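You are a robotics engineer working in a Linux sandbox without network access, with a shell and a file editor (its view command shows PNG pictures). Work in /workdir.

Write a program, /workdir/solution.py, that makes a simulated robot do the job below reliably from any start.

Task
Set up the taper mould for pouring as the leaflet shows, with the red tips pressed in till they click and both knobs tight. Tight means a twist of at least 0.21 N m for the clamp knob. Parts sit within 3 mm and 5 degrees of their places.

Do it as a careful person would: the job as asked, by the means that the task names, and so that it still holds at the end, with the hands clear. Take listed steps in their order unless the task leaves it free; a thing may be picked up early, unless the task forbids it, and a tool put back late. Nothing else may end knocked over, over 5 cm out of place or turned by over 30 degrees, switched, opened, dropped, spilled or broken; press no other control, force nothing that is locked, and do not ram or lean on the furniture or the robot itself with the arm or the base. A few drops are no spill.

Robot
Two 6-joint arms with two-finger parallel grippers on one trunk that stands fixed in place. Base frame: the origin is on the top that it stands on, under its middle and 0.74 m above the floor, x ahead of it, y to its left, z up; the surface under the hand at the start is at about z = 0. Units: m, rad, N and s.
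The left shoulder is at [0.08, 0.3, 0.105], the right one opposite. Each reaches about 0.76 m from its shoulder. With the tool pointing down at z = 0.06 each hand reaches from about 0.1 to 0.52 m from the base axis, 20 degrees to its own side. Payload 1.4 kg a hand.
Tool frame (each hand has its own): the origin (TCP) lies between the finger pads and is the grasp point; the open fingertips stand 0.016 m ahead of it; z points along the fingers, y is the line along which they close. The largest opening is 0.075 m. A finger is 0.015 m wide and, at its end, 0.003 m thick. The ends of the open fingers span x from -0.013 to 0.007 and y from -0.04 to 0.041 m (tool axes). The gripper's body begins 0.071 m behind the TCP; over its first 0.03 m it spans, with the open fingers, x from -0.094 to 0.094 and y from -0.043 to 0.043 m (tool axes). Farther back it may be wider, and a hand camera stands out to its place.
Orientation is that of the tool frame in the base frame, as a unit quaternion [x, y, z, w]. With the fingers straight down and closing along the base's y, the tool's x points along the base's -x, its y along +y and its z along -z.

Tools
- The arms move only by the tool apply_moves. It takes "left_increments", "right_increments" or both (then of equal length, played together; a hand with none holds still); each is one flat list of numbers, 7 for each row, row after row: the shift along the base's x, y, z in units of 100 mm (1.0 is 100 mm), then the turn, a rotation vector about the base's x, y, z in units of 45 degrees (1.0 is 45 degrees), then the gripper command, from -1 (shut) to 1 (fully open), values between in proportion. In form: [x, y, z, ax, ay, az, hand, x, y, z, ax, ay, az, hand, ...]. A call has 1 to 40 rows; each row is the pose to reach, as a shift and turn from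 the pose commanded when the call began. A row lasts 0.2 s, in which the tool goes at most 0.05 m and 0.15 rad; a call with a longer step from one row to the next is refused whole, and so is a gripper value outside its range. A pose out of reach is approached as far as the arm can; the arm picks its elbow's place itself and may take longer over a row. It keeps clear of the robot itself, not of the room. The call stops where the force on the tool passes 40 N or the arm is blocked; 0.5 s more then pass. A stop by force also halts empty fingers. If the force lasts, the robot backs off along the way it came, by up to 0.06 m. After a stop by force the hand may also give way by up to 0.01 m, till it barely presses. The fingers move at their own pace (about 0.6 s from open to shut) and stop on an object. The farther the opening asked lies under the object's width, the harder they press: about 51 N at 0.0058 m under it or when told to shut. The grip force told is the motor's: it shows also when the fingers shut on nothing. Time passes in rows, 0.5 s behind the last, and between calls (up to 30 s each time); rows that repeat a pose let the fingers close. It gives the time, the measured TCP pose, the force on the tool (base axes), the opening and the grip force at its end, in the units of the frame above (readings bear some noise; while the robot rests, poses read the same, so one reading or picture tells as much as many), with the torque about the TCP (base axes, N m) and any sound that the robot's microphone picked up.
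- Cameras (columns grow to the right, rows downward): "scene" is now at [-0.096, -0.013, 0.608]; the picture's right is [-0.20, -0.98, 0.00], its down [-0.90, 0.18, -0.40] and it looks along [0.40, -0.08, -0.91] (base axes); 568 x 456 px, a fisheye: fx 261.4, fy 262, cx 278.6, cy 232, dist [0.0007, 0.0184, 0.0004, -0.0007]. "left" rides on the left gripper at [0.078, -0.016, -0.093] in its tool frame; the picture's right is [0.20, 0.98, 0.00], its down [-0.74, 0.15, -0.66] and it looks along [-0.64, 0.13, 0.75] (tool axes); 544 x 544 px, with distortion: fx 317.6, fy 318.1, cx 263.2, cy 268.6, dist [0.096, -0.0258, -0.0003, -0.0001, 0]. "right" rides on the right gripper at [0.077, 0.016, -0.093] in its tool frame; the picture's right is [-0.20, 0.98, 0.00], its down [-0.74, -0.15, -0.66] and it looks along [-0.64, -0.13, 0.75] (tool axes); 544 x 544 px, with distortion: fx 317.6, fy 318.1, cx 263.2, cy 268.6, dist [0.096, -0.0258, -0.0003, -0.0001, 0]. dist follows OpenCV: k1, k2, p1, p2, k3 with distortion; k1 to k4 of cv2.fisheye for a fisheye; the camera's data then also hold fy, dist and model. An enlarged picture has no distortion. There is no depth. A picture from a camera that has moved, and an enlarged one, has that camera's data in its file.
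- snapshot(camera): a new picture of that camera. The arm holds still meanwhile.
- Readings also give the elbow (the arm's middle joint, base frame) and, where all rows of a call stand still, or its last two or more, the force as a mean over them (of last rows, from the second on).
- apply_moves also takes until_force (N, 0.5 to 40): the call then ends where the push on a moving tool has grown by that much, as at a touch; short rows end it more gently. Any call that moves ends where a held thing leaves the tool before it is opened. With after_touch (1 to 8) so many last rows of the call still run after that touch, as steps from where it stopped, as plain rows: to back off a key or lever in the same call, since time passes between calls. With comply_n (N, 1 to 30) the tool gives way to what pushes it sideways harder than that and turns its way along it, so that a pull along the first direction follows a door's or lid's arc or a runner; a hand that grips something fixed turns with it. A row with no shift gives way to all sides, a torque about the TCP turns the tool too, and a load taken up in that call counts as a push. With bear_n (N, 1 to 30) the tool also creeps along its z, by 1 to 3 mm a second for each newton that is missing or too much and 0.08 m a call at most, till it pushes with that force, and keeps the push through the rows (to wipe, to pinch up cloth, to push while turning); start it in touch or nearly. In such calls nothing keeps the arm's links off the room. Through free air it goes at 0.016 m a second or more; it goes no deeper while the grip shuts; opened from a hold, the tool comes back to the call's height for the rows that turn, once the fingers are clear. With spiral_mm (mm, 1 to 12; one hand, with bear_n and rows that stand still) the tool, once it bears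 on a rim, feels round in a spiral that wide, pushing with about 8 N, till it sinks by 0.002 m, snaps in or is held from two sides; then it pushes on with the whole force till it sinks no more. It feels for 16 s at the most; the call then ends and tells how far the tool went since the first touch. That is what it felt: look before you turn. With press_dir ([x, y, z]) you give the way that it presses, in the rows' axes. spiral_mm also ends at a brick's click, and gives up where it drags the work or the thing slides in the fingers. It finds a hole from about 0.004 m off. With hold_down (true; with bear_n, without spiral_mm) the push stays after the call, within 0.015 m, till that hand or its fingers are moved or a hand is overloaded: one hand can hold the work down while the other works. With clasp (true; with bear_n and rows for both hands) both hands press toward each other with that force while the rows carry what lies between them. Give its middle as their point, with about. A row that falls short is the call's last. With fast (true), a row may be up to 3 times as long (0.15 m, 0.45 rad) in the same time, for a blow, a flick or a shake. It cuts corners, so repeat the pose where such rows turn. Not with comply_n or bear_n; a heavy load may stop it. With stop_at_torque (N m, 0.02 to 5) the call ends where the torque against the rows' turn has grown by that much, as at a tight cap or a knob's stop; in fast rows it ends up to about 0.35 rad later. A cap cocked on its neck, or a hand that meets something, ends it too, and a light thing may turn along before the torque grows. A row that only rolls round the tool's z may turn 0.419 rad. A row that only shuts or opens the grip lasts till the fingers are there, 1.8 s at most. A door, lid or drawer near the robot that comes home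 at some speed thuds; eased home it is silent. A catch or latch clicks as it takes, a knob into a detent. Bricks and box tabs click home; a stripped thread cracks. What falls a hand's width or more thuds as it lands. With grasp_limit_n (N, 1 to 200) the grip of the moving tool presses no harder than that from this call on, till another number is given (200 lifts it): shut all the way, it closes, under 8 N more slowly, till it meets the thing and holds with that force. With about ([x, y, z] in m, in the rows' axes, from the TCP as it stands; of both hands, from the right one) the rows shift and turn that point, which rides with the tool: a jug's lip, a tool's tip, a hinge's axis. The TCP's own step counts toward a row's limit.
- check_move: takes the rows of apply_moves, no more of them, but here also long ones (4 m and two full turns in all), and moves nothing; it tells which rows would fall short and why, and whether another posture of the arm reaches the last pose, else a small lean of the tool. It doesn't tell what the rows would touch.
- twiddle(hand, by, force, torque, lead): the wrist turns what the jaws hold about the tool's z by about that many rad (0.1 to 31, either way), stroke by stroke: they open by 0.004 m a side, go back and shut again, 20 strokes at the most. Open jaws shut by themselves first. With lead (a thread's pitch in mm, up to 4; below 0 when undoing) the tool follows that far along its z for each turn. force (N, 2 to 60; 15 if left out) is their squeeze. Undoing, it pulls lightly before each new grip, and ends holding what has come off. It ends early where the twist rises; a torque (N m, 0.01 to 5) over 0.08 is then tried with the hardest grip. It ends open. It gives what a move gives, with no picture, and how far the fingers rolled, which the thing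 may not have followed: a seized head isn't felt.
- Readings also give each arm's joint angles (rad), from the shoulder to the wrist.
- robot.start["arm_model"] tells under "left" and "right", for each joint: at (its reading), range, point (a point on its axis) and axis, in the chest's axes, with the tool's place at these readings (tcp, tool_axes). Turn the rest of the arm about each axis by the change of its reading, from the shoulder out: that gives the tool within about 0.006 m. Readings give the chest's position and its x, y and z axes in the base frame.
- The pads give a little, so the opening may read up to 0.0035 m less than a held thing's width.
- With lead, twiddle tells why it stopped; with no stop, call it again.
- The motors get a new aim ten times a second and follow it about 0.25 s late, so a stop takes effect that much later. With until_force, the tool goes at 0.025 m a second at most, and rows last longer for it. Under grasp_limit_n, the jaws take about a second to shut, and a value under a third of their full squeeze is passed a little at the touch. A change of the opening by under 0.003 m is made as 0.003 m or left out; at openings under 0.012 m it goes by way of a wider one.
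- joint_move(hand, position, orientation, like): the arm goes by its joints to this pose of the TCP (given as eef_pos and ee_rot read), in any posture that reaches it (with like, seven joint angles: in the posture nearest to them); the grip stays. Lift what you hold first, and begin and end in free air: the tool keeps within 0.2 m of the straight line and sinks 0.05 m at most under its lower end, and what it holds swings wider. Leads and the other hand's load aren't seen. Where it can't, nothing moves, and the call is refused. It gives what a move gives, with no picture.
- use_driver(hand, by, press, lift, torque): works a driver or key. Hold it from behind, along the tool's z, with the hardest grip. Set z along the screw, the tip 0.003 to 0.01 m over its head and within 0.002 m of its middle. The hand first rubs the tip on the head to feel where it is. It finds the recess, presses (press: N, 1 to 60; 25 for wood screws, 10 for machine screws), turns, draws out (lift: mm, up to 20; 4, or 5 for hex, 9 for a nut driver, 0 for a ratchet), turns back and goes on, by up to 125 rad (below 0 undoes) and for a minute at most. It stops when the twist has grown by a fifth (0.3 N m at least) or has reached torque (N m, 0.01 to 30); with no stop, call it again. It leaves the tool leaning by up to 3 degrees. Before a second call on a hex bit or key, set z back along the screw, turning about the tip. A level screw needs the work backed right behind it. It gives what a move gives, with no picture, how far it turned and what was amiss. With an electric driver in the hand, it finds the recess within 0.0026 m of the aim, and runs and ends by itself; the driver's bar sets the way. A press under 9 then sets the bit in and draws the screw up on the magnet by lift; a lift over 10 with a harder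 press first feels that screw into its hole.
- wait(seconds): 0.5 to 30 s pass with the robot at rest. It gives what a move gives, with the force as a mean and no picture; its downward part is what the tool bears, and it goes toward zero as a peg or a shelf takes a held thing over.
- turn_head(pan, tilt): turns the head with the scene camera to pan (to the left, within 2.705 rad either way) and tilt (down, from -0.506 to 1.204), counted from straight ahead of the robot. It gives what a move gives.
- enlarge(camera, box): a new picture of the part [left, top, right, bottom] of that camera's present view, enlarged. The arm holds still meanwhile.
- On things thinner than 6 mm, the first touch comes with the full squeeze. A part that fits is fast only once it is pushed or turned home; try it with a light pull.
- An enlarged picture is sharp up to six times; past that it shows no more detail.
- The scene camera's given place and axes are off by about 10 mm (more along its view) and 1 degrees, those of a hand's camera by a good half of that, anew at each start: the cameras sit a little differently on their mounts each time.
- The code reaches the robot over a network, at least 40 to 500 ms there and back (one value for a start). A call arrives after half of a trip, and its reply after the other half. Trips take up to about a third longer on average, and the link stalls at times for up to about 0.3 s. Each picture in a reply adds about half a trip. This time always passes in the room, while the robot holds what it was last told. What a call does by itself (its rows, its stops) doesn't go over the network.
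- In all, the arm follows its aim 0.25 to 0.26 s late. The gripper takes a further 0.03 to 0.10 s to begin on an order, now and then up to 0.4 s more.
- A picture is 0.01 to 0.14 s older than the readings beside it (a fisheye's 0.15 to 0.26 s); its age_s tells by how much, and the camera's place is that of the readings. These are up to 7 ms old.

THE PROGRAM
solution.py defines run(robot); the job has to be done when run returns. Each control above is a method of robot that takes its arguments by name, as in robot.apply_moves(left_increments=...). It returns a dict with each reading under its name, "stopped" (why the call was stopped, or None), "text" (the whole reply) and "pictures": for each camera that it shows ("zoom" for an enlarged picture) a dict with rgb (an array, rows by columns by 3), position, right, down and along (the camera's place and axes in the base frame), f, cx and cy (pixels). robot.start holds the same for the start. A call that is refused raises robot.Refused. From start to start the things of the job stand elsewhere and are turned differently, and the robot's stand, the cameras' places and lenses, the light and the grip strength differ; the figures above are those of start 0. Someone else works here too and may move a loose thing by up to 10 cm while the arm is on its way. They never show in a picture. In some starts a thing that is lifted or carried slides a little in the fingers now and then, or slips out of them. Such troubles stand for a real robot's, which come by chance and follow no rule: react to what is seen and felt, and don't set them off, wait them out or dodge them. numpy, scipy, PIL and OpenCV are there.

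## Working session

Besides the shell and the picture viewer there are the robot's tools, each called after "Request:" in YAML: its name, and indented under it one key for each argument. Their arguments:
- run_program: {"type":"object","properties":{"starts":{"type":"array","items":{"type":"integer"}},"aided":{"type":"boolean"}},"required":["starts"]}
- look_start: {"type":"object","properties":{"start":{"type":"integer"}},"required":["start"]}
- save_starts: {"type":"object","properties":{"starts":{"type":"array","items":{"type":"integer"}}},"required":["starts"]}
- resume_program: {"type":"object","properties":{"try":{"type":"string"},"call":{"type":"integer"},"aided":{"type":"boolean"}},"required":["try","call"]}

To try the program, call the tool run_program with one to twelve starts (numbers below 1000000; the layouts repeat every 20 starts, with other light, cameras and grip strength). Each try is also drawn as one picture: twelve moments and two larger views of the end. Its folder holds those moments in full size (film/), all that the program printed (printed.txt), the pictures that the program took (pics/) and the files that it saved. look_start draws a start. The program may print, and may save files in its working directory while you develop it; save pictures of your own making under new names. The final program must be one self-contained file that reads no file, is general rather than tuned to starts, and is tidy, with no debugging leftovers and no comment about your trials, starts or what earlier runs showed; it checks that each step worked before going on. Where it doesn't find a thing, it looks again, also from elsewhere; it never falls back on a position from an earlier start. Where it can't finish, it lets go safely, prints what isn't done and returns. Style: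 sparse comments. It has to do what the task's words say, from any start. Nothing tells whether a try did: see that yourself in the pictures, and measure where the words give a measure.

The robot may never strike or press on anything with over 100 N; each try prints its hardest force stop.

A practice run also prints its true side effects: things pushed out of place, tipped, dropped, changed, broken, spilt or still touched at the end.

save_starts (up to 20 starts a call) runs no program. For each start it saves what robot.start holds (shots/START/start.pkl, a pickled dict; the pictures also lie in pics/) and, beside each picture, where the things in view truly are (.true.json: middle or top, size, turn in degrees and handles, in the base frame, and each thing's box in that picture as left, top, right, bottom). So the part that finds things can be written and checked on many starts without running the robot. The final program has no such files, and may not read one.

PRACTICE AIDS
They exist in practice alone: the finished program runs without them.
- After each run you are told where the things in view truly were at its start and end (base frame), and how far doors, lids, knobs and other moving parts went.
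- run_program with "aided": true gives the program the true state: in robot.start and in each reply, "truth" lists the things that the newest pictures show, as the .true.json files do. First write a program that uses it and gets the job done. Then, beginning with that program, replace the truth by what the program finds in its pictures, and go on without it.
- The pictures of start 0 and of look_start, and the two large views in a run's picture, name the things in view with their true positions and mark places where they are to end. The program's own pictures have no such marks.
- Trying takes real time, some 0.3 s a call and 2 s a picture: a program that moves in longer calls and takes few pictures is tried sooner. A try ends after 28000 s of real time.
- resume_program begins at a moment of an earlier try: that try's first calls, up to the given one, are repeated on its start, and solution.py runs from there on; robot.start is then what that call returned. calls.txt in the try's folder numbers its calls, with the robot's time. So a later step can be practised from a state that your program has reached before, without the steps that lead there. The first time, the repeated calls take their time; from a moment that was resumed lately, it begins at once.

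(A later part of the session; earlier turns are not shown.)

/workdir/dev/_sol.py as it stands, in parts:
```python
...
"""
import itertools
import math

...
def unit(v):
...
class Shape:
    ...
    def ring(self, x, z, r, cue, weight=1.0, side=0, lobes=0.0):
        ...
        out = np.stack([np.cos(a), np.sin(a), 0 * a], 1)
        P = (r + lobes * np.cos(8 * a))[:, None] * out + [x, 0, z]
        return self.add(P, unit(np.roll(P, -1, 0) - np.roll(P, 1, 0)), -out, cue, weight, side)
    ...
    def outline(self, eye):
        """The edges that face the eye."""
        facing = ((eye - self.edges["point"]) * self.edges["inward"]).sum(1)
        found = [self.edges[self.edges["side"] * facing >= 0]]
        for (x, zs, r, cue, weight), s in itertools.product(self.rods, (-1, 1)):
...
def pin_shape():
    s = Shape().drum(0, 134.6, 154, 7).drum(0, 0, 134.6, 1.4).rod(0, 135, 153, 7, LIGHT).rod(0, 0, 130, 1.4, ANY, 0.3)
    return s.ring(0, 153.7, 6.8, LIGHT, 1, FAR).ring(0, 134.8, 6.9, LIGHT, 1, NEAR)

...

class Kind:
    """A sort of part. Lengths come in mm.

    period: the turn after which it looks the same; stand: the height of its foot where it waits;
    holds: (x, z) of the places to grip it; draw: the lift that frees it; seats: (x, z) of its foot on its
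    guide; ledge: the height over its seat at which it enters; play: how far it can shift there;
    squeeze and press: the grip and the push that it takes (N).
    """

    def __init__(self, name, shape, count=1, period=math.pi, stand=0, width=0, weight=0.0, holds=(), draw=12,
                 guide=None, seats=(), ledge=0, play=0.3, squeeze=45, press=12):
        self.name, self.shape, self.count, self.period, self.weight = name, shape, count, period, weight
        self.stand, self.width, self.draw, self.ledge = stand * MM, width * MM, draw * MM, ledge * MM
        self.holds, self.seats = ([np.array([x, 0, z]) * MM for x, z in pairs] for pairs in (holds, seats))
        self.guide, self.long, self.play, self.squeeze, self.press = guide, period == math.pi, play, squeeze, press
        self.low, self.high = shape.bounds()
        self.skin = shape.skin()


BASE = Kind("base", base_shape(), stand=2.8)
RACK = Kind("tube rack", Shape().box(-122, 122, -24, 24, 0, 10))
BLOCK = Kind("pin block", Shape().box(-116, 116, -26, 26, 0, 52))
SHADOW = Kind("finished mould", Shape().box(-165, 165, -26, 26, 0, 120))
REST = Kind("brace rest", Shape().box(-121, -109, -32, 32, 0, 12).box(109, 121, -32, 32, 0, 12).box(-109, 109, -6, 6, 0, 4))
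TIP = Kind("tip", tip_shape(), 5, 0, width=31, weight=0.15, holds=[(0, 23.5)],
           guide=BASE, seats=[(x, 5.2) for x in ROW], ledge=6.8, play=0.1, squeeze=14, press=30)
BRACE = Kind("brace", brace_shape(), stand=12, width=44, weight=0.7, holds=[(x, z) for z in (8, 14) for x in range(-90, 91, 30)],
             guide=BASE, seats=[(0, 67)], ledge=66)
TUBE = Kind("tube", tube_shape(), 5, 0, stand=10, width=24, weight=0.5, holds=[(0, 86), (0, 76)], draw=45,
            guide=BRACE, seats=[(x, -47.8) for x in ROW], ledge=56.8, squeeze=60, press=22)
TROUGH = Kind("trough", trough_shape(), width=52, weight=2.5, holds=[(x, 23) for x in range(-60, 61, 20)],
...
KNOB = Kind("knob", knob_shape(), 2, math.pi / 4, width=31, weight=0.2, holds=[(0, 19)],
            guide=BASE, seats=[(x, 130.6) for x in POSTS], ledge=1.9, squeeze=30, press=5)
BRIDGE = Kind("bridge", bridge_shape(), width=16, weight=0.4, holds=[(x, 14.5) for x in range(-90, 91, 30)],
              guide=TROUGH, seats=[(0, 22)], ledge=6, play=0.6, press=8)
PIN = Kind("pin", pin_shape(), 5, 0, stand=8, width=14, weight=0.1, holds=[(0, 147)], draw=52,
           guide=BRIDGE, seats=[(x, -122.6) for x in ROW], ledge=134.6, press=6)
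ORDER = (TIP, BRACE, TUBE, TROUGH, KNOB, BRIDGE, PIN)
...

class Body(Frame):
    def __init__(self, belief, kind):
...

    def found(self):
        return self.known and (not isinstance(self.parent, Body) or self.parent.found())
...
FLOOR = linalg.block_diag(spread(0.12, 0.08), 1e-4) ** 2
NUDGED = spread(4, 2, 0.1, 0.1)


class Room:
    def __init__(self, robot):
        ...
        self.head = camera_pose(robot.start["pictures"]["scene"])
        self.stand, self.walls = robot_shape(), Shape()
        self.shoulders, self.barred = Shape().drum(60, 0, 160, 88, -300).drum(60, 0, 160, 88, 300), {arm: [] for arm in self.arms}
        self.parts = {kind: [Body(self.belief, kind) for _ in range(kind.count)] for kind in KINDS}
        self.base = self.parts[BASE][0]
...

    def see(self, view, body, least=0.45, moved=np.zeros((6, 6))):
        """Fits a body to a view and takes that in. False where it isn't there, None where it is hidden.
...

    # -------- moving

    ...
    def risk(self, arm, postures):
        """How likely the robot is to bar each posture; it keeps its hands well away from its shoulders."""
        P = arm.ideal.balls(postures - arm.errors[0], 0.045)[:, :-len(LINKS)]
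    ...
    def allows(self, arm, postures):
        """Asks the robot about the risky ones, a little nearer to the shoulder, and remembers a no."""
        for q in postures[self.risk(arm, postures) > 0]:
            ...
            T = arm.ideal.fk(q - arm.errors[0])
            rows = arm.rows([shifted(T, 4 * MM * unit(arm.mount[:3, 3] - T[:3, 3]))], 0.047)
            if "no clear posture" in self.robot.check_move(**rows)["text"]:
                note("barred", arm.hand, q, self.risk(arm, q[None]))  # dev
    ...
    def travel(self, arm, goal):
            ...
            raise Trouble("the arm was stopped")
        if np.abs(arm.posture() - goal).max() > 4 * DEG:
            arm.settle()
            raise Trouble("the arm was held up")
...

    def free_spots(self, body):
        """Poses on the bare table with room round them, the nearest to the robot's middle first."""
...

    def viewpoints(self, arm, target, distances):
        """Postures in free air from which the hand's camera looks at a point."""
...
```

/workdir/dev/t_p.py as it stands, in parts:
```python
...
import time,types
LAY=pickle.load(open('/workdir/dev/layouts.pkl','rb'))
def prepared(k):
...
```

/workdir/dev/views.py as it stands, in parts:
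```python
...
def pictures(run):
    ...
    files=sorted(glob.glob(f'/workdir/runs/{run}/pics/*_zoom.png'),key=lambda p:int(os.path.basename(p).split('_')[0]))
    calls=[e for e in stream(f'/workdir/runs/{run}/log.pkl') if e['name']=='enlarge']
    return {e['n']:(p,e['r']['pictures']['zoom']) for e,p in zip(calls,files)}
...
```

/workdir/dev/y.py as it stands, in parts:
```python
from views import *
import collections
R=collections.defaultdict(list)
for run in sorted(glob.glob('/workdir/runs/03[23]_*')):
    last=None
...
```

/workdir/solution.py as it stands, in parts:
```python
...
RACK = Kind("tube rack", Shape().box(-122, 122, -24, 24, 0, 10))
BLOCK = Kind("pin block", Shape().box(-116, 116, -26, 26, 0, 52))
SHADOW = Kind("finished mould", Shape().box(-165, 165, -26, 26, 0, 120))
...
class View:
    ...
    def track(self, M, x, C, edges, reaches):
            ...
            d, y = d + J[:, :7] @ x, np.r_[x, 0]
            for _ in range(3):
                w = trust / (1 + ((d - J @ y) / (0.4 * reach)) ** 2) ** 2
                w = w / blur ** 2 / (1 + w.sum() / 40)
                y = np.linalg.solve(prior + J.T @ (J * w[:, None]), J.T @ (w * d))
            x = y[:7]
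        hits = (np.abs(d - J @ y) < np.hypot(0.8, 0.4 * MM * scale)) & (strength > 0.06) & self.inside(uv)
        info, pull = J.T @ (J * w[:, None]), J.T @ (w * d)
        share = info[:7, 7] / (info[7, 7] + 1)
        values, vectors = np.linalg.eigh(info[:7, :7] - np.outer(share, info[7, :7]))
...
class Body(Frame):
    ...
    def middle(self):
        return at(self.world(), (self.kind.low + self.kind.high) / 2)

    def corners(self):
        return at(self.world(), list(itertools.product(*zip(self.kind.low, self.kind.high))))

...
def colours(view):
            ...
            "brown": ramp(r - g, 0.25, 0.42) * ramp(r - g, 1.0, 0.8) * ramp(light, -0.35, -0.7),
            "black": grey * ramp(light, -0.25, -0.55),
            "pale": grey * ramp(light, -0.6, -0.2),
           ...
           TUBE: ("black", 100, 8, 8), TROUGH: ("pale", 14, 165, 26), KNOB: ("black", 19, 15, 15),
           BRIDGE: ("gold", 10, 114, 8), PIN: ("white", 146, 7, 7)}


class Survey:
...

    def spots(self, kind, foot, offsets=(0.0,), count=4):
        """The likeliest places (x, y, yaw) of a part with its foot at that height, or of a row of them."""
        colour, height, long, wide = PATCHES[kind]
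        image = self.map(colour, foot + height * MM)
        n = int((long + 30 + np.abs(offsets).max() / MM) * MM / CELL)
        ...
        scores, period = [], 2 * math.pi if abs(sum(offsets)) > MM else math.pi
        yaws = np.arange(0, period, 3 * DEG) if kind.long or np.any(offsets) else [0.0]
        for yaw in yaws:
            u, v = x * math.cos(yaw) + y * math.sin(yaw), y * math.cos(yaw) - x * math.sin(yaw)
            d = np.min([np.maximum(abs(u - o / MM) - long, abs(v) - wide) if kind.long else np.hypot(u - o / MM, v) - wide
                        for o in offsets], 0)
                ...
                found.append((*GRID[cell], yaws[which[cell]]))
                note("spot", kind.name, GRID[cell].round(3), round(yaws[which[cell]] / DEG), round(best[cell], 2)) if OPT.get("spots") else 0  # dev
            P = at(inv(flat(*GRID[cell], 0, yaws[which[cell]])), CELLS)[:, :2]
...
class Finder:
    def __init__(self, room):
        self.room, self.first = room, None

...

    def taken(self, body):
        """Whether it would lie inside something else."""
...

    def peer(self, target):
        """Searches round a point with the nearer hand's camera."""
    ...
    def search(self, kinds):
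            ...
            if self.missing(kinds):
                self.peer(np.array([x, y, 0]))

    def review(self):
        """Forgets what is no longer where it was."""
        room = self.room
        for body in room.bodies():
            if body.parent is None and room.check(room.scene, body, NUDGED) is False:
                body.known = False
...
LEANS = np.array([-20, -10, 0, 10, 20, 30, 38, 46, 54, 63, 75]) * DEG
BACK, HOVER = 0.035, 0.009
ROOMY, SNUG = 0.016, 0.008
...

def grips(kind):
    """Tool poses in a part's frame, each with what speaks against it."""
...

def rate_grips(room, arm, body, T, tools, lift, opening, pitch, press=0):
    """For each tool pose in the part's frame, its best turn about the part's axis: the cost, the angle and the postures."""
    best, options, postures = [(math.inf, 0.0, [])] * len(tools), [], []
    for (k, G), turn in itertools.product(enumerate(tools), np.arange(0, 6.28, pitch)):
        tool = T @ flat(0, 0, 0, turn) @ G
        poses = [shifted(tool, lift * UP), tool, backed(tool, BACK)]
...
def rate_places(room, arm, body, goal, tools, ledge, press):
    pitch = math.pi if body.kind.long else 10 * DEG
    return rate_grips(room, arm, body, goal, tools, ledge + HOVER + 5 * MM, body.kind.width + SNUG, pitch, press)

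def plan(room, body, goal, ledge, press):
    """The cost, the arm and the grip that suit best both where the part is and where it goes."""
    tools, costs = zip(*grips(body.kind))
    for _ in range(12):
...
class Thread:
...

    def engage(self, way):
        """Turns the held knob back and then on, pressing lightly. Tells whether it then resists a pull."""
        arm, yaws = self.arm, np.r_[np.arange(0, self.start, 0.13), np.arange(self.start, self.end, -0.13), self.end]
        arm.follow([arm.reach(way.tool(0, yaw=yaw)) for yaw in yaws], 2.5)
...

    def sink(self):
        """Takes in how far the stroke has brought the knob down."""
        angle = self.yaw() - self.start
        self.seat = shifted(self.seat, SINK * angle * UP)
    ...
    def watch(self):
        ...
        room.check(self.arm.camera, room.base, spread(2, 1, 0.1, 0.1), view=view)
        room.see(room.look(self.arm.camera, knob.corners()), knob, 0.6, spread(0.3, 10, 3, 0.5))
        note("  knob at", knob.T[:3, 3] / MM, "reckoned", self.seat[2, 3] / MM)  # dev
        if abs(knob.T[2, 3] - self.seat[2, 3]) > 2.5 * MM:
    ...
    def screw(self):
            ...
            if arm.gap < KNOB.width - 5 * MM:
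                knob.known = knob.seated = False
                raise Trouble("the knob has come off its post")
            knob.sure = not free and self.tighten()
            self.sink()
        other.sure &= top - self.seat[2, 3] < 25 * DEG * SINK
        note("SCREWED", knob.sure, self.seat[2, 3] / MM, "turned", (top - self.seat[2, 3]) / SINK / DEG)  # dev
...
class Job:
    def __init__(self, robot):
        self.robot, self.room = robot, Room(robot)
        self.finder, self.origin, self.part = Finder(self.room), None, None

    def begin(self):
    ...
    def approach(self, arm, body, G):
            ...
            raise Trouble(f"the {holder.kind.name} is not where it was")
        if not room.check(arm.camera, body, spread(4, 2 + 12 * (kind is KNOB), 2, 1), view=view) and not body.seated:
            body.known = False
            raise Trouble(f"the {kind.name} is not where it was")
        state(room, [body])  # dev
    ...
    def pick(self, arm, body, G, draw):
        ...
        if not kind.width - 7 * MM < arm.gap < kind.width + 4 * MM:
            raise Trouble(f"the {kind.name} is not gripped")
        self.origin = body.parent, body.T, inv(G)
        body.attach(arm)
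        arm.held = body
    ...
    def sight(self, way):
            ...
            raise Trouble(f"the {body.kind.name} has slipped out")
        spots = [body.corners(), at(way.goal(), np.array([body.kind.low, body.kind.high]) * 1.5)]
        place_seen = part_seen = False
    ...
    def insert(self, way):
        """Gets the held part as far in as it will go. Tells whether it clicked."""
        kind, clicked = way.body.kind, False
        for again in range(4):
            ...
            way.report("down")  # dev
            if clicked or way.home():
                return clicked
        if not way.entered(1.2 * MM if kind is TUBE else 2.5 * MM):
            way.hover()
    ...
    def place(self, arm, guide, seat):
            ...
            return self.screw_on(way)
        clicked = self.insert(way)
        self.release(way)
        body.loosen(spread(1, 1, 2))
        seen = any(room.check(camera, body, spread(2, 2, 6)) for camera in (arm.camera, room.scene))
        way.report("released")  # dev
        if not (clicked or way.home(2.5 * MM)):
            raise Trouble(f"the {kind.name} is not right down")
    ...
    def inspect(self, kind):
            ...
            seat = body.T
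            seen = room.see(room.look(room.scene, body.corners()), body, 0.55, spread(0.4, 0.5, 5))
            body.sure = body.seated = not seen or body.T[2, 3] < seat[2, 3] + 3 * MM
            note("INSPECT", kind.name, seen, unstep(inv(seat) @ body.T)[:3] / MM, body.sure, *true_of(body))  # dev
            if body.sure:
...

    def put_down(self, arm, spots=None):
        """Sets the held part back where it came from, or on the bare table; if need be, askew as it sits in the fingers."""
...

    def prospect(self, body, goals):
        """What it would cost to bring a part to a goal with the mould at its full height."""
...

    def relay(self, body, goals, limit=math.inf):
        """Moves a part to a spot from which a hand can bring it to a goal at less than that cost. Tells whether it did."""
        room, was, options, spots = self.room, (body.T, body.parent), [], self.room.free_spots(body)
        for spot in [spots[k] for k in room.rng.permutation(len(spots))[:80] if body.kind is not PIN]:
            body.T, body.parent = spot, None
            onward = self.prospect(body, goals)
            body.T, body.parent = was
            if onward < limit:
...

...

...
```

```bash
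cd /workdir/dev; cat > e1.py <<'E'
from ed import *
sub('1','import itertools\n','import collections\nimport itertools\n')
# ---- parts
sub('2','''        facing = ((eye - self.edges["point"]) * self.edges["inward"]).sum(1)
''','''        rays = eye - self.edges["point"]
        facing = (rays * self.edges["inward"]).sum(1) * rays[:, 2]
''')
sub('2','''    s = Shape().drum(0, 134.6, 154, 7).drum(0, 0, 134.6, 1.4).rod(0, 135, 153, 7, LIGHT).rod(0, 0, 130, 1.4, ANY, 0.3)
    return s.ring(0, 153.7, 6.8, LIGHT, 1, FAR).ring(0, 134.8, 6.9, LIGHT, 1, NEAR)''','''    s = Shape().drum(0, 134.6, 154, 7).drum(0, 0, 134.6, 1.4).rod(0, 135, 153, 7, ANY).rod(0, 0, 130, 1.4, ANY, 0.6)
    return s.ring(0, 153.7, 6.8, ANY, 1, FAR).ring(0, 134.8, 6.9, ANY, 1, NEAR)''')
sub('2','(r + lobes * np.cos(8 * a))','(r - lobes * np.cos(8 * a))')
cut('2','class Kind:','BASE = Kind','''class Kind:
    """A sort of part. Lengths come in mm.

    period: the turn after which it looks the same; stand: the height of its foot where it waits;
    holds: (x, z) of the places to grip it; draw: the lift that frees it; seats: (x, z) of its foot on its
    guide; ledge: the height over its seat at which it enters; play: how far it can shift there;
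    squeeze and press: the grip and the push that it takes (N); rests: its tilts after a fall (degrees).
    """

    def __init__(self, name, shape, count=1, period=math.pi, stand=0, width=0, weight=0.0, holds=(), draw=12,
                 guide=None, seats=(), ledge=0, play=0.3, squeeze=45, press=12, rests=()):
        self.name, self.shape, self.count, self.period, self.weight = name, shape, count, period, weight
        self.stand, self.width, self.draw, self.ledge = stand * MM, width * MM, draw * MM, ledge * MM
        self.holds, self.seats = ([np.array([x, 0, z]) * MM for x, z in pairs] for pairs in (holds, seats))
        self.guide, self.long, self.play, self.squeeze, self.press = guide, period == math.pi, play, squeeze, press
        self.low, self.high = shape.bounds()
        self.skin, self.core, self.rests = shape.skin(), shape.solids[0][0], [tilt * DEG for tilt in rests]

    def resting(self, x, y, yaw, tilt=0.0, ground=0.0):
        """Its pose on the ground at that tilt, with its core over a point."""
        R = spin(2, yaw) @ spin(1, tilt)
        lowest = min(R[2] @ centre - np.abs(R[2]) @ half for centre, half, _ in self.shape.solids)
        return pose(np.r_[[x, y] - R[:2] @ self.core, ground - lowest], R)


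''')
sub('2','squeeze=14, press=30)','squeeze=14, press=30, rests=(0, 90, 180))')
sub('2','guide=BASE, seats=[(0, 67)], ledge=66)','guide=BASE, seats=[(0, 67)], ledge=66, rests=(0,))')
sub('2','squeeze=60, press=22)','squeeze=60, press=22, rests=(0, 90))')
sub('2','squeeze=30, press=5)','squeeze=30, press=5, rests=(0, 66, 90, 180))')
sub('2','holds=[(x, 14.5) for x in range(-90, 91, 30)],','holds=[(x, z) for z in (12.5, 14.5) for x in range(-45, 46, 15)],')
sub('2','seats=[(0, 22)], ledge=6,','seats=[(0, 19.3)], ledge=8.7,')
sub('2','ledge=134.6, press=6)','ledge=134.6, press=6, rests=(88,))')
# ---- vision
cut('3','class Body(Frame):','    def found(self)','''def toppled(T):
    return tilt_of(T) > 15 * DEG


class Body(Frame):
    def __init__(self, belief, kind):
        super().__init__(belief, pose(), np.zeros(6))
        self.kind, self.known, self.seated, self.sure = kind, False, False, False
        self.strayed, self.failures = False, 0

    def lies(self):
        return self.parent is None and toppled(self.T)

    def own(self, A):
        """Doubt in the body's axes; for one that lies, it is given in the table's."""
        return adjoint(pose(self.kind.core, self.T[:3, :3].T)) @ A if self.lies() else A

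    def loosen(self, A):
        super().loosen(self.own(A))

    def put(self, T, A, parent=None):
        self.T, self.parent, self.known = T, parent, True
        self.belief.fade(self.slots, 0, 0)
        self.loosen(A)

    def lose(self):
        self.known, self.strayed = False, True

''')
# ---- room
sub('5','NUDGED = spread(4, 2, 0.1, 0.1)\n','''STILL, NUDGED = spread(0, 0), spread(4, 2, 0.1, 0.1)
# The share of a body's edges that are found, those found less those missed, and what takes the fit in.
Fit = collections.namedtuple("Fit", "share evidence surprise accept")
''')
sub('5','''        self.stand, self.walls = robot_shape(), Shape()
        self.shoulders, self.barred = Shape().drum(60, 0, 160, 88, -300).drum(60, 0, 160, 88, 300), {arm: [] for arm in self.arms}
''','''        self.stand, self.walls, self.barred = robot_shape(), Shape(), {arm: [] for arm in self.arms}
        self.shoulders = Shape().drum(60, 0, 160, 88, -300).drum(60, 0, 160, 88, 300).drum(0, 0, 120, 75)
''')
cut('5','    def see(self, view','    # -------- moving','''    def match(self, view, body, moved=STILL):
        """Fits a body that may have moved by about that much to a view. None where it is hidden."""
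        camera, lens = view.camera, np.eye(len(self.belief.P))[view.camera.slots[6]]
        M, H = inv(camera.world()) @ body.world(), np.vstack([body.against(camera), lens])
        loose = linalg.block_diag(body.own(moved) @ body.own(moved).T, 0)
        C = H @ self.belief.P @ H.T + FLOOR + loose
        edges, shown = self.visible(view, body, np.zeros(6))
        if len(edges) < 14 or shown < 0.12:
            return None
        fits = [view.track(M, x, C, edges, (5, 3, 2)) for x in view.guesses(M, C, edges, self.rng)]
        x = max(fits, key=lambda fit: fit[1] - 0.004 * fit[0] @ np.linalg.solve(C, fit[0]))[0]
        edges, shown = self.visible(view, body, x)
        if len(edges) < 14 or shown < 0.12:
            return None
        x, share, A, z = view.track(M, x, C, edges, (3, 2, 2))
        R = np.eye(7) + A @ FLOOR @ A.T
        surprise = self.belief.surprise(A @ H, z, R + A @ loose @ A.T)
        trace(view, body, M, x, edges, shown, share, surprise, A, z)  # dev
        fitted, zoom, share = M @ step(x), camera.lens + x[6], share * (surprise < 45)

        def measure():
            off = np.r_[unstep(inv(fitted) @ inv(camera.world()) @ body.world()), camera.lens - zoom]
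            return A @ np.vstack([body.against(camera), lens]), z - A @ (x + off)

        def accept():
            body.loosen(moved)
            self.belief.update(measure, R)

        return Fit(share, (2 * share - 1) * edges["weight"].sum(), surprise, accept)

    def check(self, camera, body, *moves, view=None, least=0.45):
        """Looks at a body and takes that in. False where it isn't there, None where it is hidden.

        Where it fits poorly as it is, it may have moved in one of these ways.
        """
        view = view or self.look(camera, [kin.corners() for kin in self.family(body)])
        best = self.match(view, body)
        if best is None:
            return None
        score = best.share
        for moved in moves:
            fit = self.match(view, body, moved) if best.share < 0.65 else None
            if fit and fit.share - 0.08 - 0.003 * fit.surprise > score:
                best, score = fit, fit.share - 0.08 - 0.003 * fit.surprise
        if score >= least:
            best.accept()
        return bool(score >= least)

    def weigh(self, view, body, T, A):
        """How well the body would fit the view if it were at T, with that doubt; nothing is taken in."""
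        was, P = (body.T, body.parent, body.known), self.belief.P.copy()
        body.put(T, A)
        fit = self.match(view, body)
        (body.T, body.parent, body.known), self.belief.P = was, P
        return fit or Fit(0, -math.inf, 0, None)

    def calibrate(self, arm):
        """Looks at the base from several sides, or else at other long parts; that shows the errors of arm and camera."""
        arm.opening, targets, postures, worth = WIDEST, [], [], []
        self.park(self.other(arm))
        for body in self.parts[BASE] + self.parts[TROUGH] + self.parts[BRACE]:
            height = max(kin.middle()[2] for kin in self.family(body)) - 0.03 * (body is self.base)
            for x in (-0.08, 0, 0.08) if body.known and body.parent is None else ():
                for q in self.viewpoints(arm, np.r_[at(body.T, (x, 0, 0))[:2], height], (0.22, 0.28)):
                    uv = arm.camera.pixel(body.corners(), arm.fk(q) @ arm.camera.T)
                    cut = np.maximum(np.abs(uv - arm.camera.c) / arm.camera.c - 0.9, 0).sum()
                    targets.append(body), postures.append(q), worth.append(0.8 * (body is self.base) - 0.15 * cut)
        if not targets:
            raise Trouble("the base can't be looked at")
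        postures, novelty, fits = np.array(postures), np.full(len(targets), 9.0), 0
        score = worth - 0.045 * length(postures - arm.posture())
        for _ in range(10):
            q, body = postures[score.argmax()], targets[score.argmax()]
            note("  calibrating on", body.kind.name, novelty[score.argmax()], worth[score.argmax()])  # dev
            self.travel(arm, q)
            if self.check(self.scene, body, spread(1, 0.5, 0.1, 0.1)) is False:
                raise Trouble(f"the {body.kind.name} has moved")
            fits += bool(self.check(arm.camera, body))
            novelty = np.minimum(novelty, length(postures - q))
            score = novelty + worth - 9 * (novelty < 0.3)
            if fits == 6:
                break
        if fits < 4:
            raise Trouble("the base is not seen")
        arm.calibrated = True
        note("calibrated", arm.hand, arm.errors[0] / DEG, arm.camera.T[:3, 3] / MM)  # dev
        state(self, [self.base])  # dev

''')
sub('5','it keeps its hands well away from its shoulders."""','it keeps its hands well away from its shoulders and trunk."""')
sub('5','''            rows = arm.rows([shifted(T, 4 * MM * unit(arm.mount[:3, 3] - T[:3, 3]))], 0.047)
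''','''            nearest = min((centre for centre, _, _ in self.shoulders.solids), key=lambda centre: length(centre - T[:3, 3]))
            rows = arm.rows([shifted(T, 4 * MM * unit(nearest - T[:3, 3]))], 0.047)
''')
sub('5','a little nearer to the shoulder, and','a little nearer to its body, and')
sub('5','''        if np.abs(arm.posture() - goal).max() > 4 * DEG:
''','''        if np.greater(apart(arm.world(), arm.fk(goal)), (0.025, 6 * DEG)).any():
''')
cut('5','    def free_spots','    def viewpoints','''    def free_spots(self, body, tilt=0.0):
        """Poses on the bare table with room round them, the nearest to the robot's middle first."""
        kind, spots = body.kind, []
        solids = [(b.world(), b.kind.shape) for b in self.bodies() if b is not body] + [(pose(), self.stand), (pose(), self.walls)]
        yaws = np.arange(12 if tilt else 6 if kind.long else 1) * math.pi / 6
        for x, y, yaw in itertools.product(np.arange(0.12, 0.46, 0.04), np.arange(-0.32, 0.33, 0.04), yaws):
            spot = kind.resting(x, y, yaw, tilt)
            P = at(spot, kind.skin)
            if P[:, 0].min() > 0.04 and all(shape.distance(at(inv(T), P)).min() > 0.022 for T, shape in solids):
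                spots.append(spot)
        return sorted(spots, key=lambda T: length(T[:2, 3] - [0.25, 0]))

''')
E
python3 e1.py; grep -n "no clear posture\|robot's body\|would meet" ../runs/033_start46/notes.txt | head; python3 - <<'E'
import sys; sys.path.insert(0,'/workdir/dev')
from views import *
import collections
c=collections.Counter()
for run in glob.glob('/workdir/runs/03[23]_*'):
    for e in stream(run+'/log.pkl'):
        if e['name']=='check_move':
            import re
            c[re.sub(r'[-\d.]+','#',e['r']['text'])[:260]]+=1
for k,v in c.items(): print(v,repr(k))
E
```

```text
25 'left hand would fall short: row # (row #: joint # at its end (# is at the shoulder); short by # m and # rad; no clear posture reaches the last pose from here; it does with the tool turned by [#, #, #] rad about the base axes)'
3 "left hand would fall short: row # (row #: the arm can't take that pose from this posture; short by # m and # rad; no clear posture reaches the last pose from here; it does with the tool turned by [#, #, #] rad about the base axes)"
100 'left hand would fall short: row # (row #: joint # at its end (# is at the shoulder); short by # m and # rad; another posture of the arm reaches the last pose)'
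760 'every row is in reach'
10 "left hand would fall short: row # (row #: the arm would meet the robot's body; short by # m and # rad; no clear posture reaches the last pose from here; it does with the tool turned by [#, #, #] rad about the base axes)"
35 "left hand would fall short: row # (row #: the arm can't take that pose from this posture; short by # m and # rad; another posture of the arm reaches the last pose)"
45 "right hand would fall short: row # (row #: the arm would meet the robot's body; short by # m and # rad; no clear posture reaches the last pose from here; it does with the tool turned by [#, #, #] rad about the base axes)"
43 "left hand would fall short: row # (row #: the arm would meet the robot's body; short by # m and # rad; another posture of the arm reaches the last pose)"
13 "left hand would fall short: row # (row #: the arm would meet the robot's body; short by # m and # rad; no clear posture reaches the last pose from here)"
24 'right hand would fall short: row # (row #: joint # at its end (# is at the shoulder); short by # m and # rad; no clear posture reaches the last pose from here)'
40 "right hand would fall short: row # (row #: the arm would meet the robot's body; short by # m and # rad; no clear posture reaches the last pose from here)"
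37 'left hand would fall short: row # (row #: joint # at its end (# is at the shoulder); short by # m and # rad; no clear posture reaches the last pose from here)'
1 'left hand would fall short: row # (row #: joint #, # at its end (# is at the shoulder); short by # m and # rad; no clear posture reaches the last pose from here)'
23 'right hand would fall short: row # (row #: joint # at its end (# is at the shoulder); short by # m and # rad; another posture of the arm reaches the last pose)'
1 'right hand would fall short: row # (row #: the arm would meet the other arm; short by # m and # rad; no clear posture reaches the last pose from here)'
3 "left hand would fall short: row # (row #: the arm can't take that pose from this posture; short by # m and # rad; no clear posture reaches the last pose from here)"
13 'right hand would fall short: row # (row #: joint # at its end (# is at the shoulder); short by # m and # rad; no clear posture reaches the last pose from here; it does with the tool turned by [#, #, #] rad about the base axes)'
11 "right hand would fall short: row # (row #: the arm would meet the robot's body; short by # m and # rad; another posture of the arm reaches the last pose)"
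6 'right hand would fall short: row # (row #: the arm would meet the other arm; short by # m and # rad; no clear posture reaches the last pose from here; it does with the tool turned by [#, #, #] rad about the base axes)'
4 'left hand would fall short: row # (row #: the arm would meet the other arm; short by # m and # rad; no clear posture reaches the last pose from here)'
```

```bash
cd /workdir/dev; cat > e2.py <<'E'
from ed import *
# ---- parts
sub('2','''rests: its tilts after a fall (degrees).
''','''rests: its tilts after a fall (degrees);
    least: the share of its edges that a picture has to show.
''')
sub('2','press=12, rests=()):','press=12, rests=(), least=0.45):')
sub('2','''        self.low, self.high = shape.bounds()
        self.skin, self.core, self.rests = shape.skin(), shape.solids[0][0], [tilt * DEG for tilt in rests]
''','''        self.corners, self.skin = np.array(list(itertools.product(*zip(*shape.bounds())))), shape.skin()
        self.core, self.rests, self.least = shape.solids[0][0], [tilt * DEG for tilt in rests], least
''')
sub('2','Shape().box(-116, 116, -26, 26, 0, 52))','Shape().box(-116, 116, -26, 26, 0, 52), least=0.55)')
sub('2','rests=(88,))','rests=(88,), least=0.55)')
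sub('3','''        return at(self.world(), (self.kind.low + self.kind.high) / 2)
''','''        return self.corners().mean(0)
''')
sub('3','list(itertools.product(*zip(self.kind.low, self.kind.high))))','self.kind.corners)')
sub('5','view=None, least=0.45):','view=None, stricter=0.0):')
sub('5','''        if score >= least:
            best.accept()
        return bool(score >= least)
''','''        if score < body.kind.least + stricter:
            return False
        best.accept()
        return True
''')
cut('5','    def weigh(','    def calibrate','''    def suppose(self, view, body, T):
        """The fit of a body that has its foot at about T, on the table or on what is fixed to it."""
        kind, was, P = body.kind, (body.T, body.parent, body.known), self.belief.P.copy()
        A = spread(10, 10, 0.5, 2) if toppled(T) else spread(14, 2.5 if kind.long else 14 if kind.period else 0.1, 0.1, 0.1)
        body.put(T, A)
        fit = self.match(view, body)
        (body.T, body.parent, body.known), self.belief.P = was, P

        def accept():
            body.put(T, A)
            fit.accept()

        if not fit or fit.share < kind.least + 0.1:
            return Fit(0, 0, 0, None)
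        return fit._replace(evidence=fit.evidence * (0.85 if toppled(T) else 1), accept=accept)

''')
sub('5','on the table or on what is fixed to it."""','or one of no worth where that is not borne out."""')
sub('5','that has its foot at about T,','taken to be at about T,')
# ---- finding
sub('6','''            "black": grey''','''            "grey": grey,
            "black": grey''')
sub('6','''PIN: ("white", 146, 7, 7)}
''','''PIN: ("white", 146, 7, 7)}
FALLEN = {TUBE: ("grey", 12, 50, 12), PIN: ("white", 7, 8, 8)}
''')
sub('6','''    def spots(self, kind, foot, offsets=(0.0,), count=4):
        """The likeliest places (x, y, yaw) of a part with its foot at that height, or of a row of them."""
        colour, height, long, wide = PATCHES[kind]
''','''    def spots(self, patch, foot, offsets=(0.0,), count=4):
        """The likeliest places (x, y, yaw) of a part with its foot at that height, or of a row of them."""
        colour, height, long, wide = patch
''')
sub('6','if kind.long or np.any(offsets) else [0.0]','if long > wide or np.any(offsets) else [0.0]')
sub('6','abs(v) - wide) if kind.long else','abs(v) - wide) if long > wide else')
sub('6','note("spot", kind.name,','note("spot", patch,')
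sub('6','self.room, self.first = room, None','self.room, self.first, self.vain = room, None, 0')
cut('6','    def taken(self','    def peer(','''    def taken(self, body, T):
        """Whether it would lie inside something else."""
        middle, family = at(T, body.kind.corners.mean(0, keepdims=True)), self.room.family(body)
        others = [other for other in self.room.bodies() if other not in family and other.kind is not REST]
        return self.room.stand.distance(middle)[0] < 0.012 or any(
            other.kind.shape.distance(at(inv(other.world()), middle))[0] < 4 * MM for other in others)

    def load(self, body):
        return [other for group in self.room.parts.values() for other in group if other.parent is body and other.known]

    def rests(self, body, x, y, yaw):
        """The ways in which a part that has strayed may have come to rest at a spot, on the table or on the base."""
        kind, base = body.kind, self.room.base
        ground = (BASE.stand + 0.012) * (BASE.shape.distance(at(inv(base.T), [(x, y, 0.009)]))[0] < 0)
        yaws = yaw + np.arange(1 if kind in (TUBE, BRACE) else 18) * 20 * DEG
        return [kind.resting(x, y, a, tilt, ground) for tilt in kind.rests if body.strayed
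                for a in (yaws if math.sin(tilt) > 0.5 else [yaw])]

    def places(self, survey, body):
        """Where a missing body may be, by the colour of its uppermost parts: for each spot, its likely poses."""
        kind, load = body.kind, self.load(body)
        top = max((b for b in load if b.kind.long), key=lambda b: b.T[2, 3], default=None)
        if kind in HOLDERS:
            spots = survey.spots(PATCHES[load[0].kind], load[0].kind.stand, [b.T[0, 3] for b in load])
        elif top:
            spots = survey.spots(PATCHES[top.kind], kind.stand + top.T[2, 3])
        else:
            spots = survey.spots(PATCHES[kind], kind.stand, count=9 + kind.count)
        if kind is BASE:
            spots = [(x, y, yaw_of(body.T) + wrap(yaw - yaw_of(body.T), math.pi)) for x, y, yaw in spots]
        fallen = survey.spots(FALLEN[kind], 0, count=12) if kind in FALLEN else []
        return ([self.rests(body, *spot) for spot in fallen]
                + [[flat(x, y, kind.stand, yaw)] + self.rests(body, x, y, yaw) * (kind is not PIN) for x, y, yaw in spots])

    def try_places(self, body, places, camera):
        """Looks closely at the spots till one fits well, and keeps the body in the pose that fits best."""
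        room, was, fits = self.room, (body.T, body.parent), []
        for poses in places:
            poses = [T for T in poses if not self.taken(body, T)]
            if poses and all(fit.share < 0.8 for fit in fits):
                body.put(poses[0], STILL)
                view = room.look(camera, [kin.corners() for kin in room.family(body)] + [at(T, body.kind.corners) for T in poses])
                fits += [room.suppose(view, body, T) for T in poses]
        for fit in sorted((fit for fit in fits if fit.share), key=lambda fit: -fit.evidence):
            fit.accept()
            if not self.taken(body, body.T):
                note("FOUND", body.kind.name, "%.2f" % fit.share, body.middle() / MM, tilt_of(body.T) / DEG, yaw_of(body.T) / DEG, *true_of(body))  # dev
                return True
        body.known, (body.T, body.parent) = False, was
        return False

    def reconsider(self, view, body):
        """Takes a look-alike pose that fits a close view better: a hole further on, or another way up. Tells whether it did."""
        if body.kind.long:
            poses = [body.T @ flat(x, 0) for x in ROW_SHIFTS]
        else:
            poses = self.rests(body, *at(body.T, body.kind.core)[:2], yaw_of(body.T))
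        if body.parent or not poses:
            return False
        best = max((self.room.suppose(view, body, T) for T in poses), key=lambda fit: fit.evidence)
        present = self.room.suppose(view, body, body.T)
        note("  alias", body.kind.name, "%.2f %.1f, %.2f %.1f" % (*present[:2], *best[:2]))  # dev
        if best.evidence < 1.2 * present.evidence + 2:
            return False
        best.accept()
        return True

    def missing(self, kinds):
        return [body for kind in kinds for body in self.room.parts[kind]
                if not body.known and (kind not in HOLDERS or self.load(body))]

    def find(self, survey, camera):
        for kind in (BASE, BLOCK, RACK, TROUGH, BRACE, BRIDGE, TIP, KNOB, TUBE, PIN):
            for body in self.missing([kind]):
                if body.T[:2, 3].any() or body.parent:
                    loose = body.parent is None
                    body.known = True
                    body.known = body.found() and not (loose and self.taken(body, body.T)) and bool(
                        self.room.check(camera, body, NUDGED, stricter=0.2 * (loose and not kind.long)))
            missing = sorted(self.missing([kind]), key=lambda body: not body.strayed)
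            places = self.places(survey, missing[0]) if missing else []
            for body in missing:
                if not self.try_places(body, places, camera):
                    break

''')
sub('6','''    def missing(self, kinds):''','''    def missing(self, kinds):''')
sub('6','poses = [body.T @ flat(x, 0) for x in ROW_SHIFTS]','poses = [body.T @ flat(x * MM, 0) for x in ROW if x]')
sub('6','''                self.peer(np.array([x, y, 0]))
''','''                self.peer(np.array([x, y, 0]))
        self.vain += bool(self.missing(kinds))
        for holder in self.missing(HOLDERS):
            for body in self.load(holder):
                body.T, body.parent = pose(), None
                body.lose()
''')
sub('6','''is False:
                body.known = False''','''is False:
                body.lose()''')
# ---- job
cut('7','def grips(kind):','def rate_grips','''def grips(body):
    """Tool poses in a part's frame, each with what speaks against it."""
    kind, tilt, found = body.kind, tilt_of(body.T), []
    if body.lies():
        for hold, side, lean in itertools.product((kind.core, kind.holds[0]), (1, -1), SLANTS):
            rise = max(13 * MM - at(kind.resting(0, 0, 0, tilt), hold)[2], 0)
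            T = aim(hold + rise * spin(1, side * tilt)[2], 0, side * tilt + lean)
            found.append((T, lean ** 2 + 20 * length(hold - kind.core)))
    else:
        for hold, lean in itertools.product(kind.holds, LEANS):
            found.append((aim(hold, 0, lean), lean ** 2 + 8 * kind.weight * abs(hold[0]) + 60 * abs(kind.holds[0][2] - hold[2])))
    return [(T @ pose(-PAD), cost) for T, cost in found]


''')
sub('7','''BACK, HOVER =''','''SLANTS, RIGHTING = np.array([-36, -30, -22, -10, 5, 20, 35]) * DEG, 66 * DEG
BACK, HOVER =''')
sub('7','''    best, options, postures = [(math.inf, 0.0, [])] * len(tools), [], []
''','''    best, options, postures = [(math.inf, 0.0, [])] * len(tools), [], []
    pitch = math.pi if body.kind.long or abs(T[2, 2]) < 0.97 else pitch
''')
sub('7','''    pitch = math.pi if body.kind.long else 10 * DEG
    return rate_grips(room, arm, body, goal, tools, ledge + HOVER + 5 * MM, body.kind.width + SNUG, pitch, press)''','''    return rate_grips(room, arm, body, goal, tools, ledge + HOVER + 5 * MM, body.kind.width + SNUG, 10 * DEG, press)''')
sub('7','zip(*grips(body.kind))','zip(*grips(body))')
sub('7','''    def engage(self, way):
        """Turns the held knob back and then on, pressing lightly. Tells whether it then resists a pull."""
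        arm, yaws = self.arm, np.r_[np.arange(0, self.start, 0.13), np.arange(self.start, self.end, -0.13), self.end]''','''    def engage(self, way, back):
        """Turns the held knob back that far and then on, pressing lightly. Tells whether it then resists a pull."""
        arm, yaws = self.arm, np.r_[np.arange(0, back, 0.13), np.arange(back, self.end, -0.13), self.end]''')
sub('7','''    def sink(self):
        """Takes in how far the stroke has brought the knob down."""
        angle = self.yaw() - self.start''','''    def sink(self, start):
        """Takes in how far a stroke from that angle has brought the knob down."""
        angle = self.yaw() - start''')
sub('7','''        room.see(room.look(self.arm.camera, knob.corners()), knob, 0.6, spread(0.3, 10, 3, 0.5))
''','''        knob.loosen(spread(0.3, 10, 3, 0.5))
        room.check(self.arm.camera, knob, stricter=0.15)
''')
sub('7','''            self.sink()
''','''            self.sink(self.start)
''')
sub('7','''                knob.known = knob.seated = False
''','''                knob.seated = False
                knob.lose()
''')
sub('7','''        self.finder, self.origin, self.part = Finder(self.room), None, None
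''','''        self.finder, self.origin, self.part, self.patience = Finder(self.room), None, None, 0
''')
sub('7','''        if not room.check(arm.camera, body, spread(4, 2 + 12 * (kind is KNOB), 2, 1), view=view) and not body.seated:
            body.known = False
''','''        seen = room.check(arm.camera, body, spread(6, 4 + 10 * (kind is KNOB), 2, 1), view=view)
        if self.finder.reconsider(view, body):
            raise Trouble(f"the {kind.name} lies otherwise than it seemed")
        if not seen and not body.seated:
            body.lose()
''')
sub('7','''            raise Trouble(f"the {kind.name} is not gripped")
        self.origin = body.parent, body.T, inv(G)
''','''            body.lose()
            raise Trouble(f"the {kind.name} is not gripped")
        self.origin, self.patience = (body.parent, body.T, inv(G)), body.failures + 2
''')
sub('7','at(way.goal(), np.array([body.kind.low, body.kind.high]) * 1.5)]','at(way.goal(), body.kind.corners[[0, -1]] * 1.5)]')
sub('7','''        clicked = self.insert(way)
        self.release(way)
''','''        home = self.insert(way)
        self.release(way)
''')
sub('7','if not (clicked or way.home(2.5 * MM)):','if not (home or way.home(2.5 * MM)):')
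sub('7','''Tells whether it clicked."""
        kind, clicked =''','''Tells whether it is home."""
        kind, clicked =''')
sub('7','''            if clicked or way.home():
                return clicked
''','''            if clicked or way.home():
                return clicked or kind is not TIP
''')
sub('7','''        for _ in range(3):
            self.insert(way)
            if thread.engage(way):
                break
        self.seat(way.body, way.seat @ flat(0, 0, 0, thread.start), way.guide)
        way.arm.held = None
        thread.sink()
''','''        for back in (0, thread.start, thread.start):
            self.insert(way)
            if thread.engage(way, back):
                break
        self.seat(way.body, way.seat @ flat(0, 0, 0, back), way.guide)
        way.arm.held = None
        thread.sink(back)
''')
sub('7','''            seen = room.see(room.look(room.scene, body.corners()), body, 0.55, spread(0.4, 0.5, 5))
            body.sure = body.seated = not seen or body.T[2, 3] < seat[2, 3] + 3 * MM
''','''            body.loosen(spread(0.4, 0.5, 5))
            seen = room.check(room.scene, body)
            body.sure = body.seated = seen is not False and body.T[2, 3] < seat[2, 3] + 3 * MM
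''')
cut('7','    def put_down(','    def prospect(','''    def stand(self, arm, holder, T):
        """Stands the held part in a holder or on the table. Tells whether it could."""
        body = arm.held
        way = self.carry(arm, holder, T, body.kind.draw - 8 * MM if holder else 0, 4)
        if not way:
            return False
        way.hover()
        way.lower()
        if holder and not way.entered():
            way.feel()
            way.lower()
            if not way.entered():
                way.hover()
                return False
        self.release(way)
        body.put(way.seat, spread(1.5, 1.5, 0.1, 0.1), holder)
        return True

    def lay(self, arm, spot):
        """Lets the held part go at a slant on the table, to be looked for anew. Tells whether it could."""
        body, G = arm.held, inv(arm.held.T)
        level = flat(0, 0, 0, math.atan2(G[0, 1], G[1, 1])) @ G
        cost, _, postures = rate_places(self.room, arm, body, spot, [level], 0, 0)[0]
        if cost == math.inf:
            return False
        self.room.travel(arm, postures[0])
        arm.line(arm.fk(postures[1]), pace=0.003, thrust=0)
        arm.held, body.T, body.parent = None, pose(), None
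        body.lose()
        arm.let_go(body.kind.width + ROOMY, BACK)
        return True

    def put_down(self, arm, spot=None):
        """Sets the held part on a spot or back where it was, else on the bare table; if need be, askew as it is held."""
        body = arm.held
        places = [self.origin[:2] if spot is None else (None, spot)]
        places += [(None, T) for T in self.room.free_spots(body, PIN.rests[0] * (body.kind is PIN))[:50]]
        for body.T, (holder, T) in itertools.product((body.T, self.origin[2]), places):
            if self.lay(arm, T) if toppled(T) else self.stand(arm, holder, T):
                return
        raise Trouble(f"there is no place for the {body.kind.name}")

''')
cut('7','    def relay(','    def make_room','''    def relay(self, body, goals, limit=math.inf):
        """Moves a part to a spot from which a hand can bring it to a goal at less than that cost. Tells whether it did.

        A tip or knob that has fallen over is turned toward upright on the way.
        """
        room, was, options = self.room, (body.T, body.parent), []
        righted = body.lies() and body.kind in (TIP, KNOB)
        tilt = tilt_of(body.T) - RIGHTING * righted
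        spots = room.free_spots(body, tilt * toppled(spin(1, tilt))) if body.lies() or body.kind is not PIN else []
        for spot in [spots[k] for k in room.rng.permutation(len(spots))[:80]]:
            body.T, body.parent = flat(*spot[:2, 3]) if righted else spot, None
            onward = self.prospect(body, goals)
            body.T, body.parent = was
            if onward < limit:
                cost, arm, G = plan(room, body, spot, 0, 0)
                options += [(cost + onward, arm, G, spot)] * int(cost < math.inf)
            if len(options) == 8:
                break
        if options:
            cost, arm, G, spot = min(options, key=lambda option: option[0])
            note("==== RELAY", body.kind.name, arm.hand, cost, spot[:2, 3], yaw_of(spot) / DEG, tilt_of(spot) / DEG, "lean %.0f" % (180 - tilt_of(G) / DEG))  # dev
            self.pick(arm, body, G, body.kind.draw)
            self.put_down(arm, spot)
        return bool(options)

''')
sub('7','''        if arm:
            return self.place(arm''','''        if arm and arm.held.failures >= self.patience:
            return self.put_down(arm)
        if arm:
            return self.place(arm''')
sub('7','''        if cost > limit and waiting and''','''        if cost > (2 * DEAR if body.lies() else limit) and waiting and''')
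cut('7','    def withdraw(self):','            if not arm.held and arm.opening == 0','''    def lose(self, arm):
        """Takes in that the held part is gone: into its place if it was over that, else perhaps back where it was."""
        body, (holder, T) = arm.held, self.origin[:2]
        note("LOST", body.kind.name, body.middle(), [(t["centre"], t["tilt"]) for t in DEV["rec"].truth if t["name"] == NAMES[body.kind.name]])  # dev
        guide = self.room.parts[body.kind.guide][0]
        over = inv(guide.world()) @ body.world()
        for seat in body.kind.seats:
            if length(over[:2, 3] - seat[:2]) < 8 * MM and not toppled(over):
                holder, T = guide, flat(*seat, yaw_of(over))
        body.put(T, spread(3, 3, 4 if holder is guide else 0.3, 0.5), holder)
        body.lose()
        arm.held = None

    def withdraw(self):
        """Takes both arms out of the way; only a part that is held stays in the hand."""
        for arm in self.room.arms:
            if arm.held and not arm.holds():
                self.lose(arm)
''')
sub('7','''                if not all(body.seated for body in parts):
                    checkpoint''','''                if self.finder.vain > 2:
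                    break
                if not all(body.seated for body in parts):
                    checkpoint''')
E
python3 e2.py; grep -n "\.see(\|kind.low\|kind.high\|missing()" ../src/* hooks.py; cd ..; python3 dev/build.py dev 'OPT=dict(cap=1700,troubles=6)'; python3 -m pyflakes solution.py
```

```text
2293 lines
python3.13: No module named pyflakes
```

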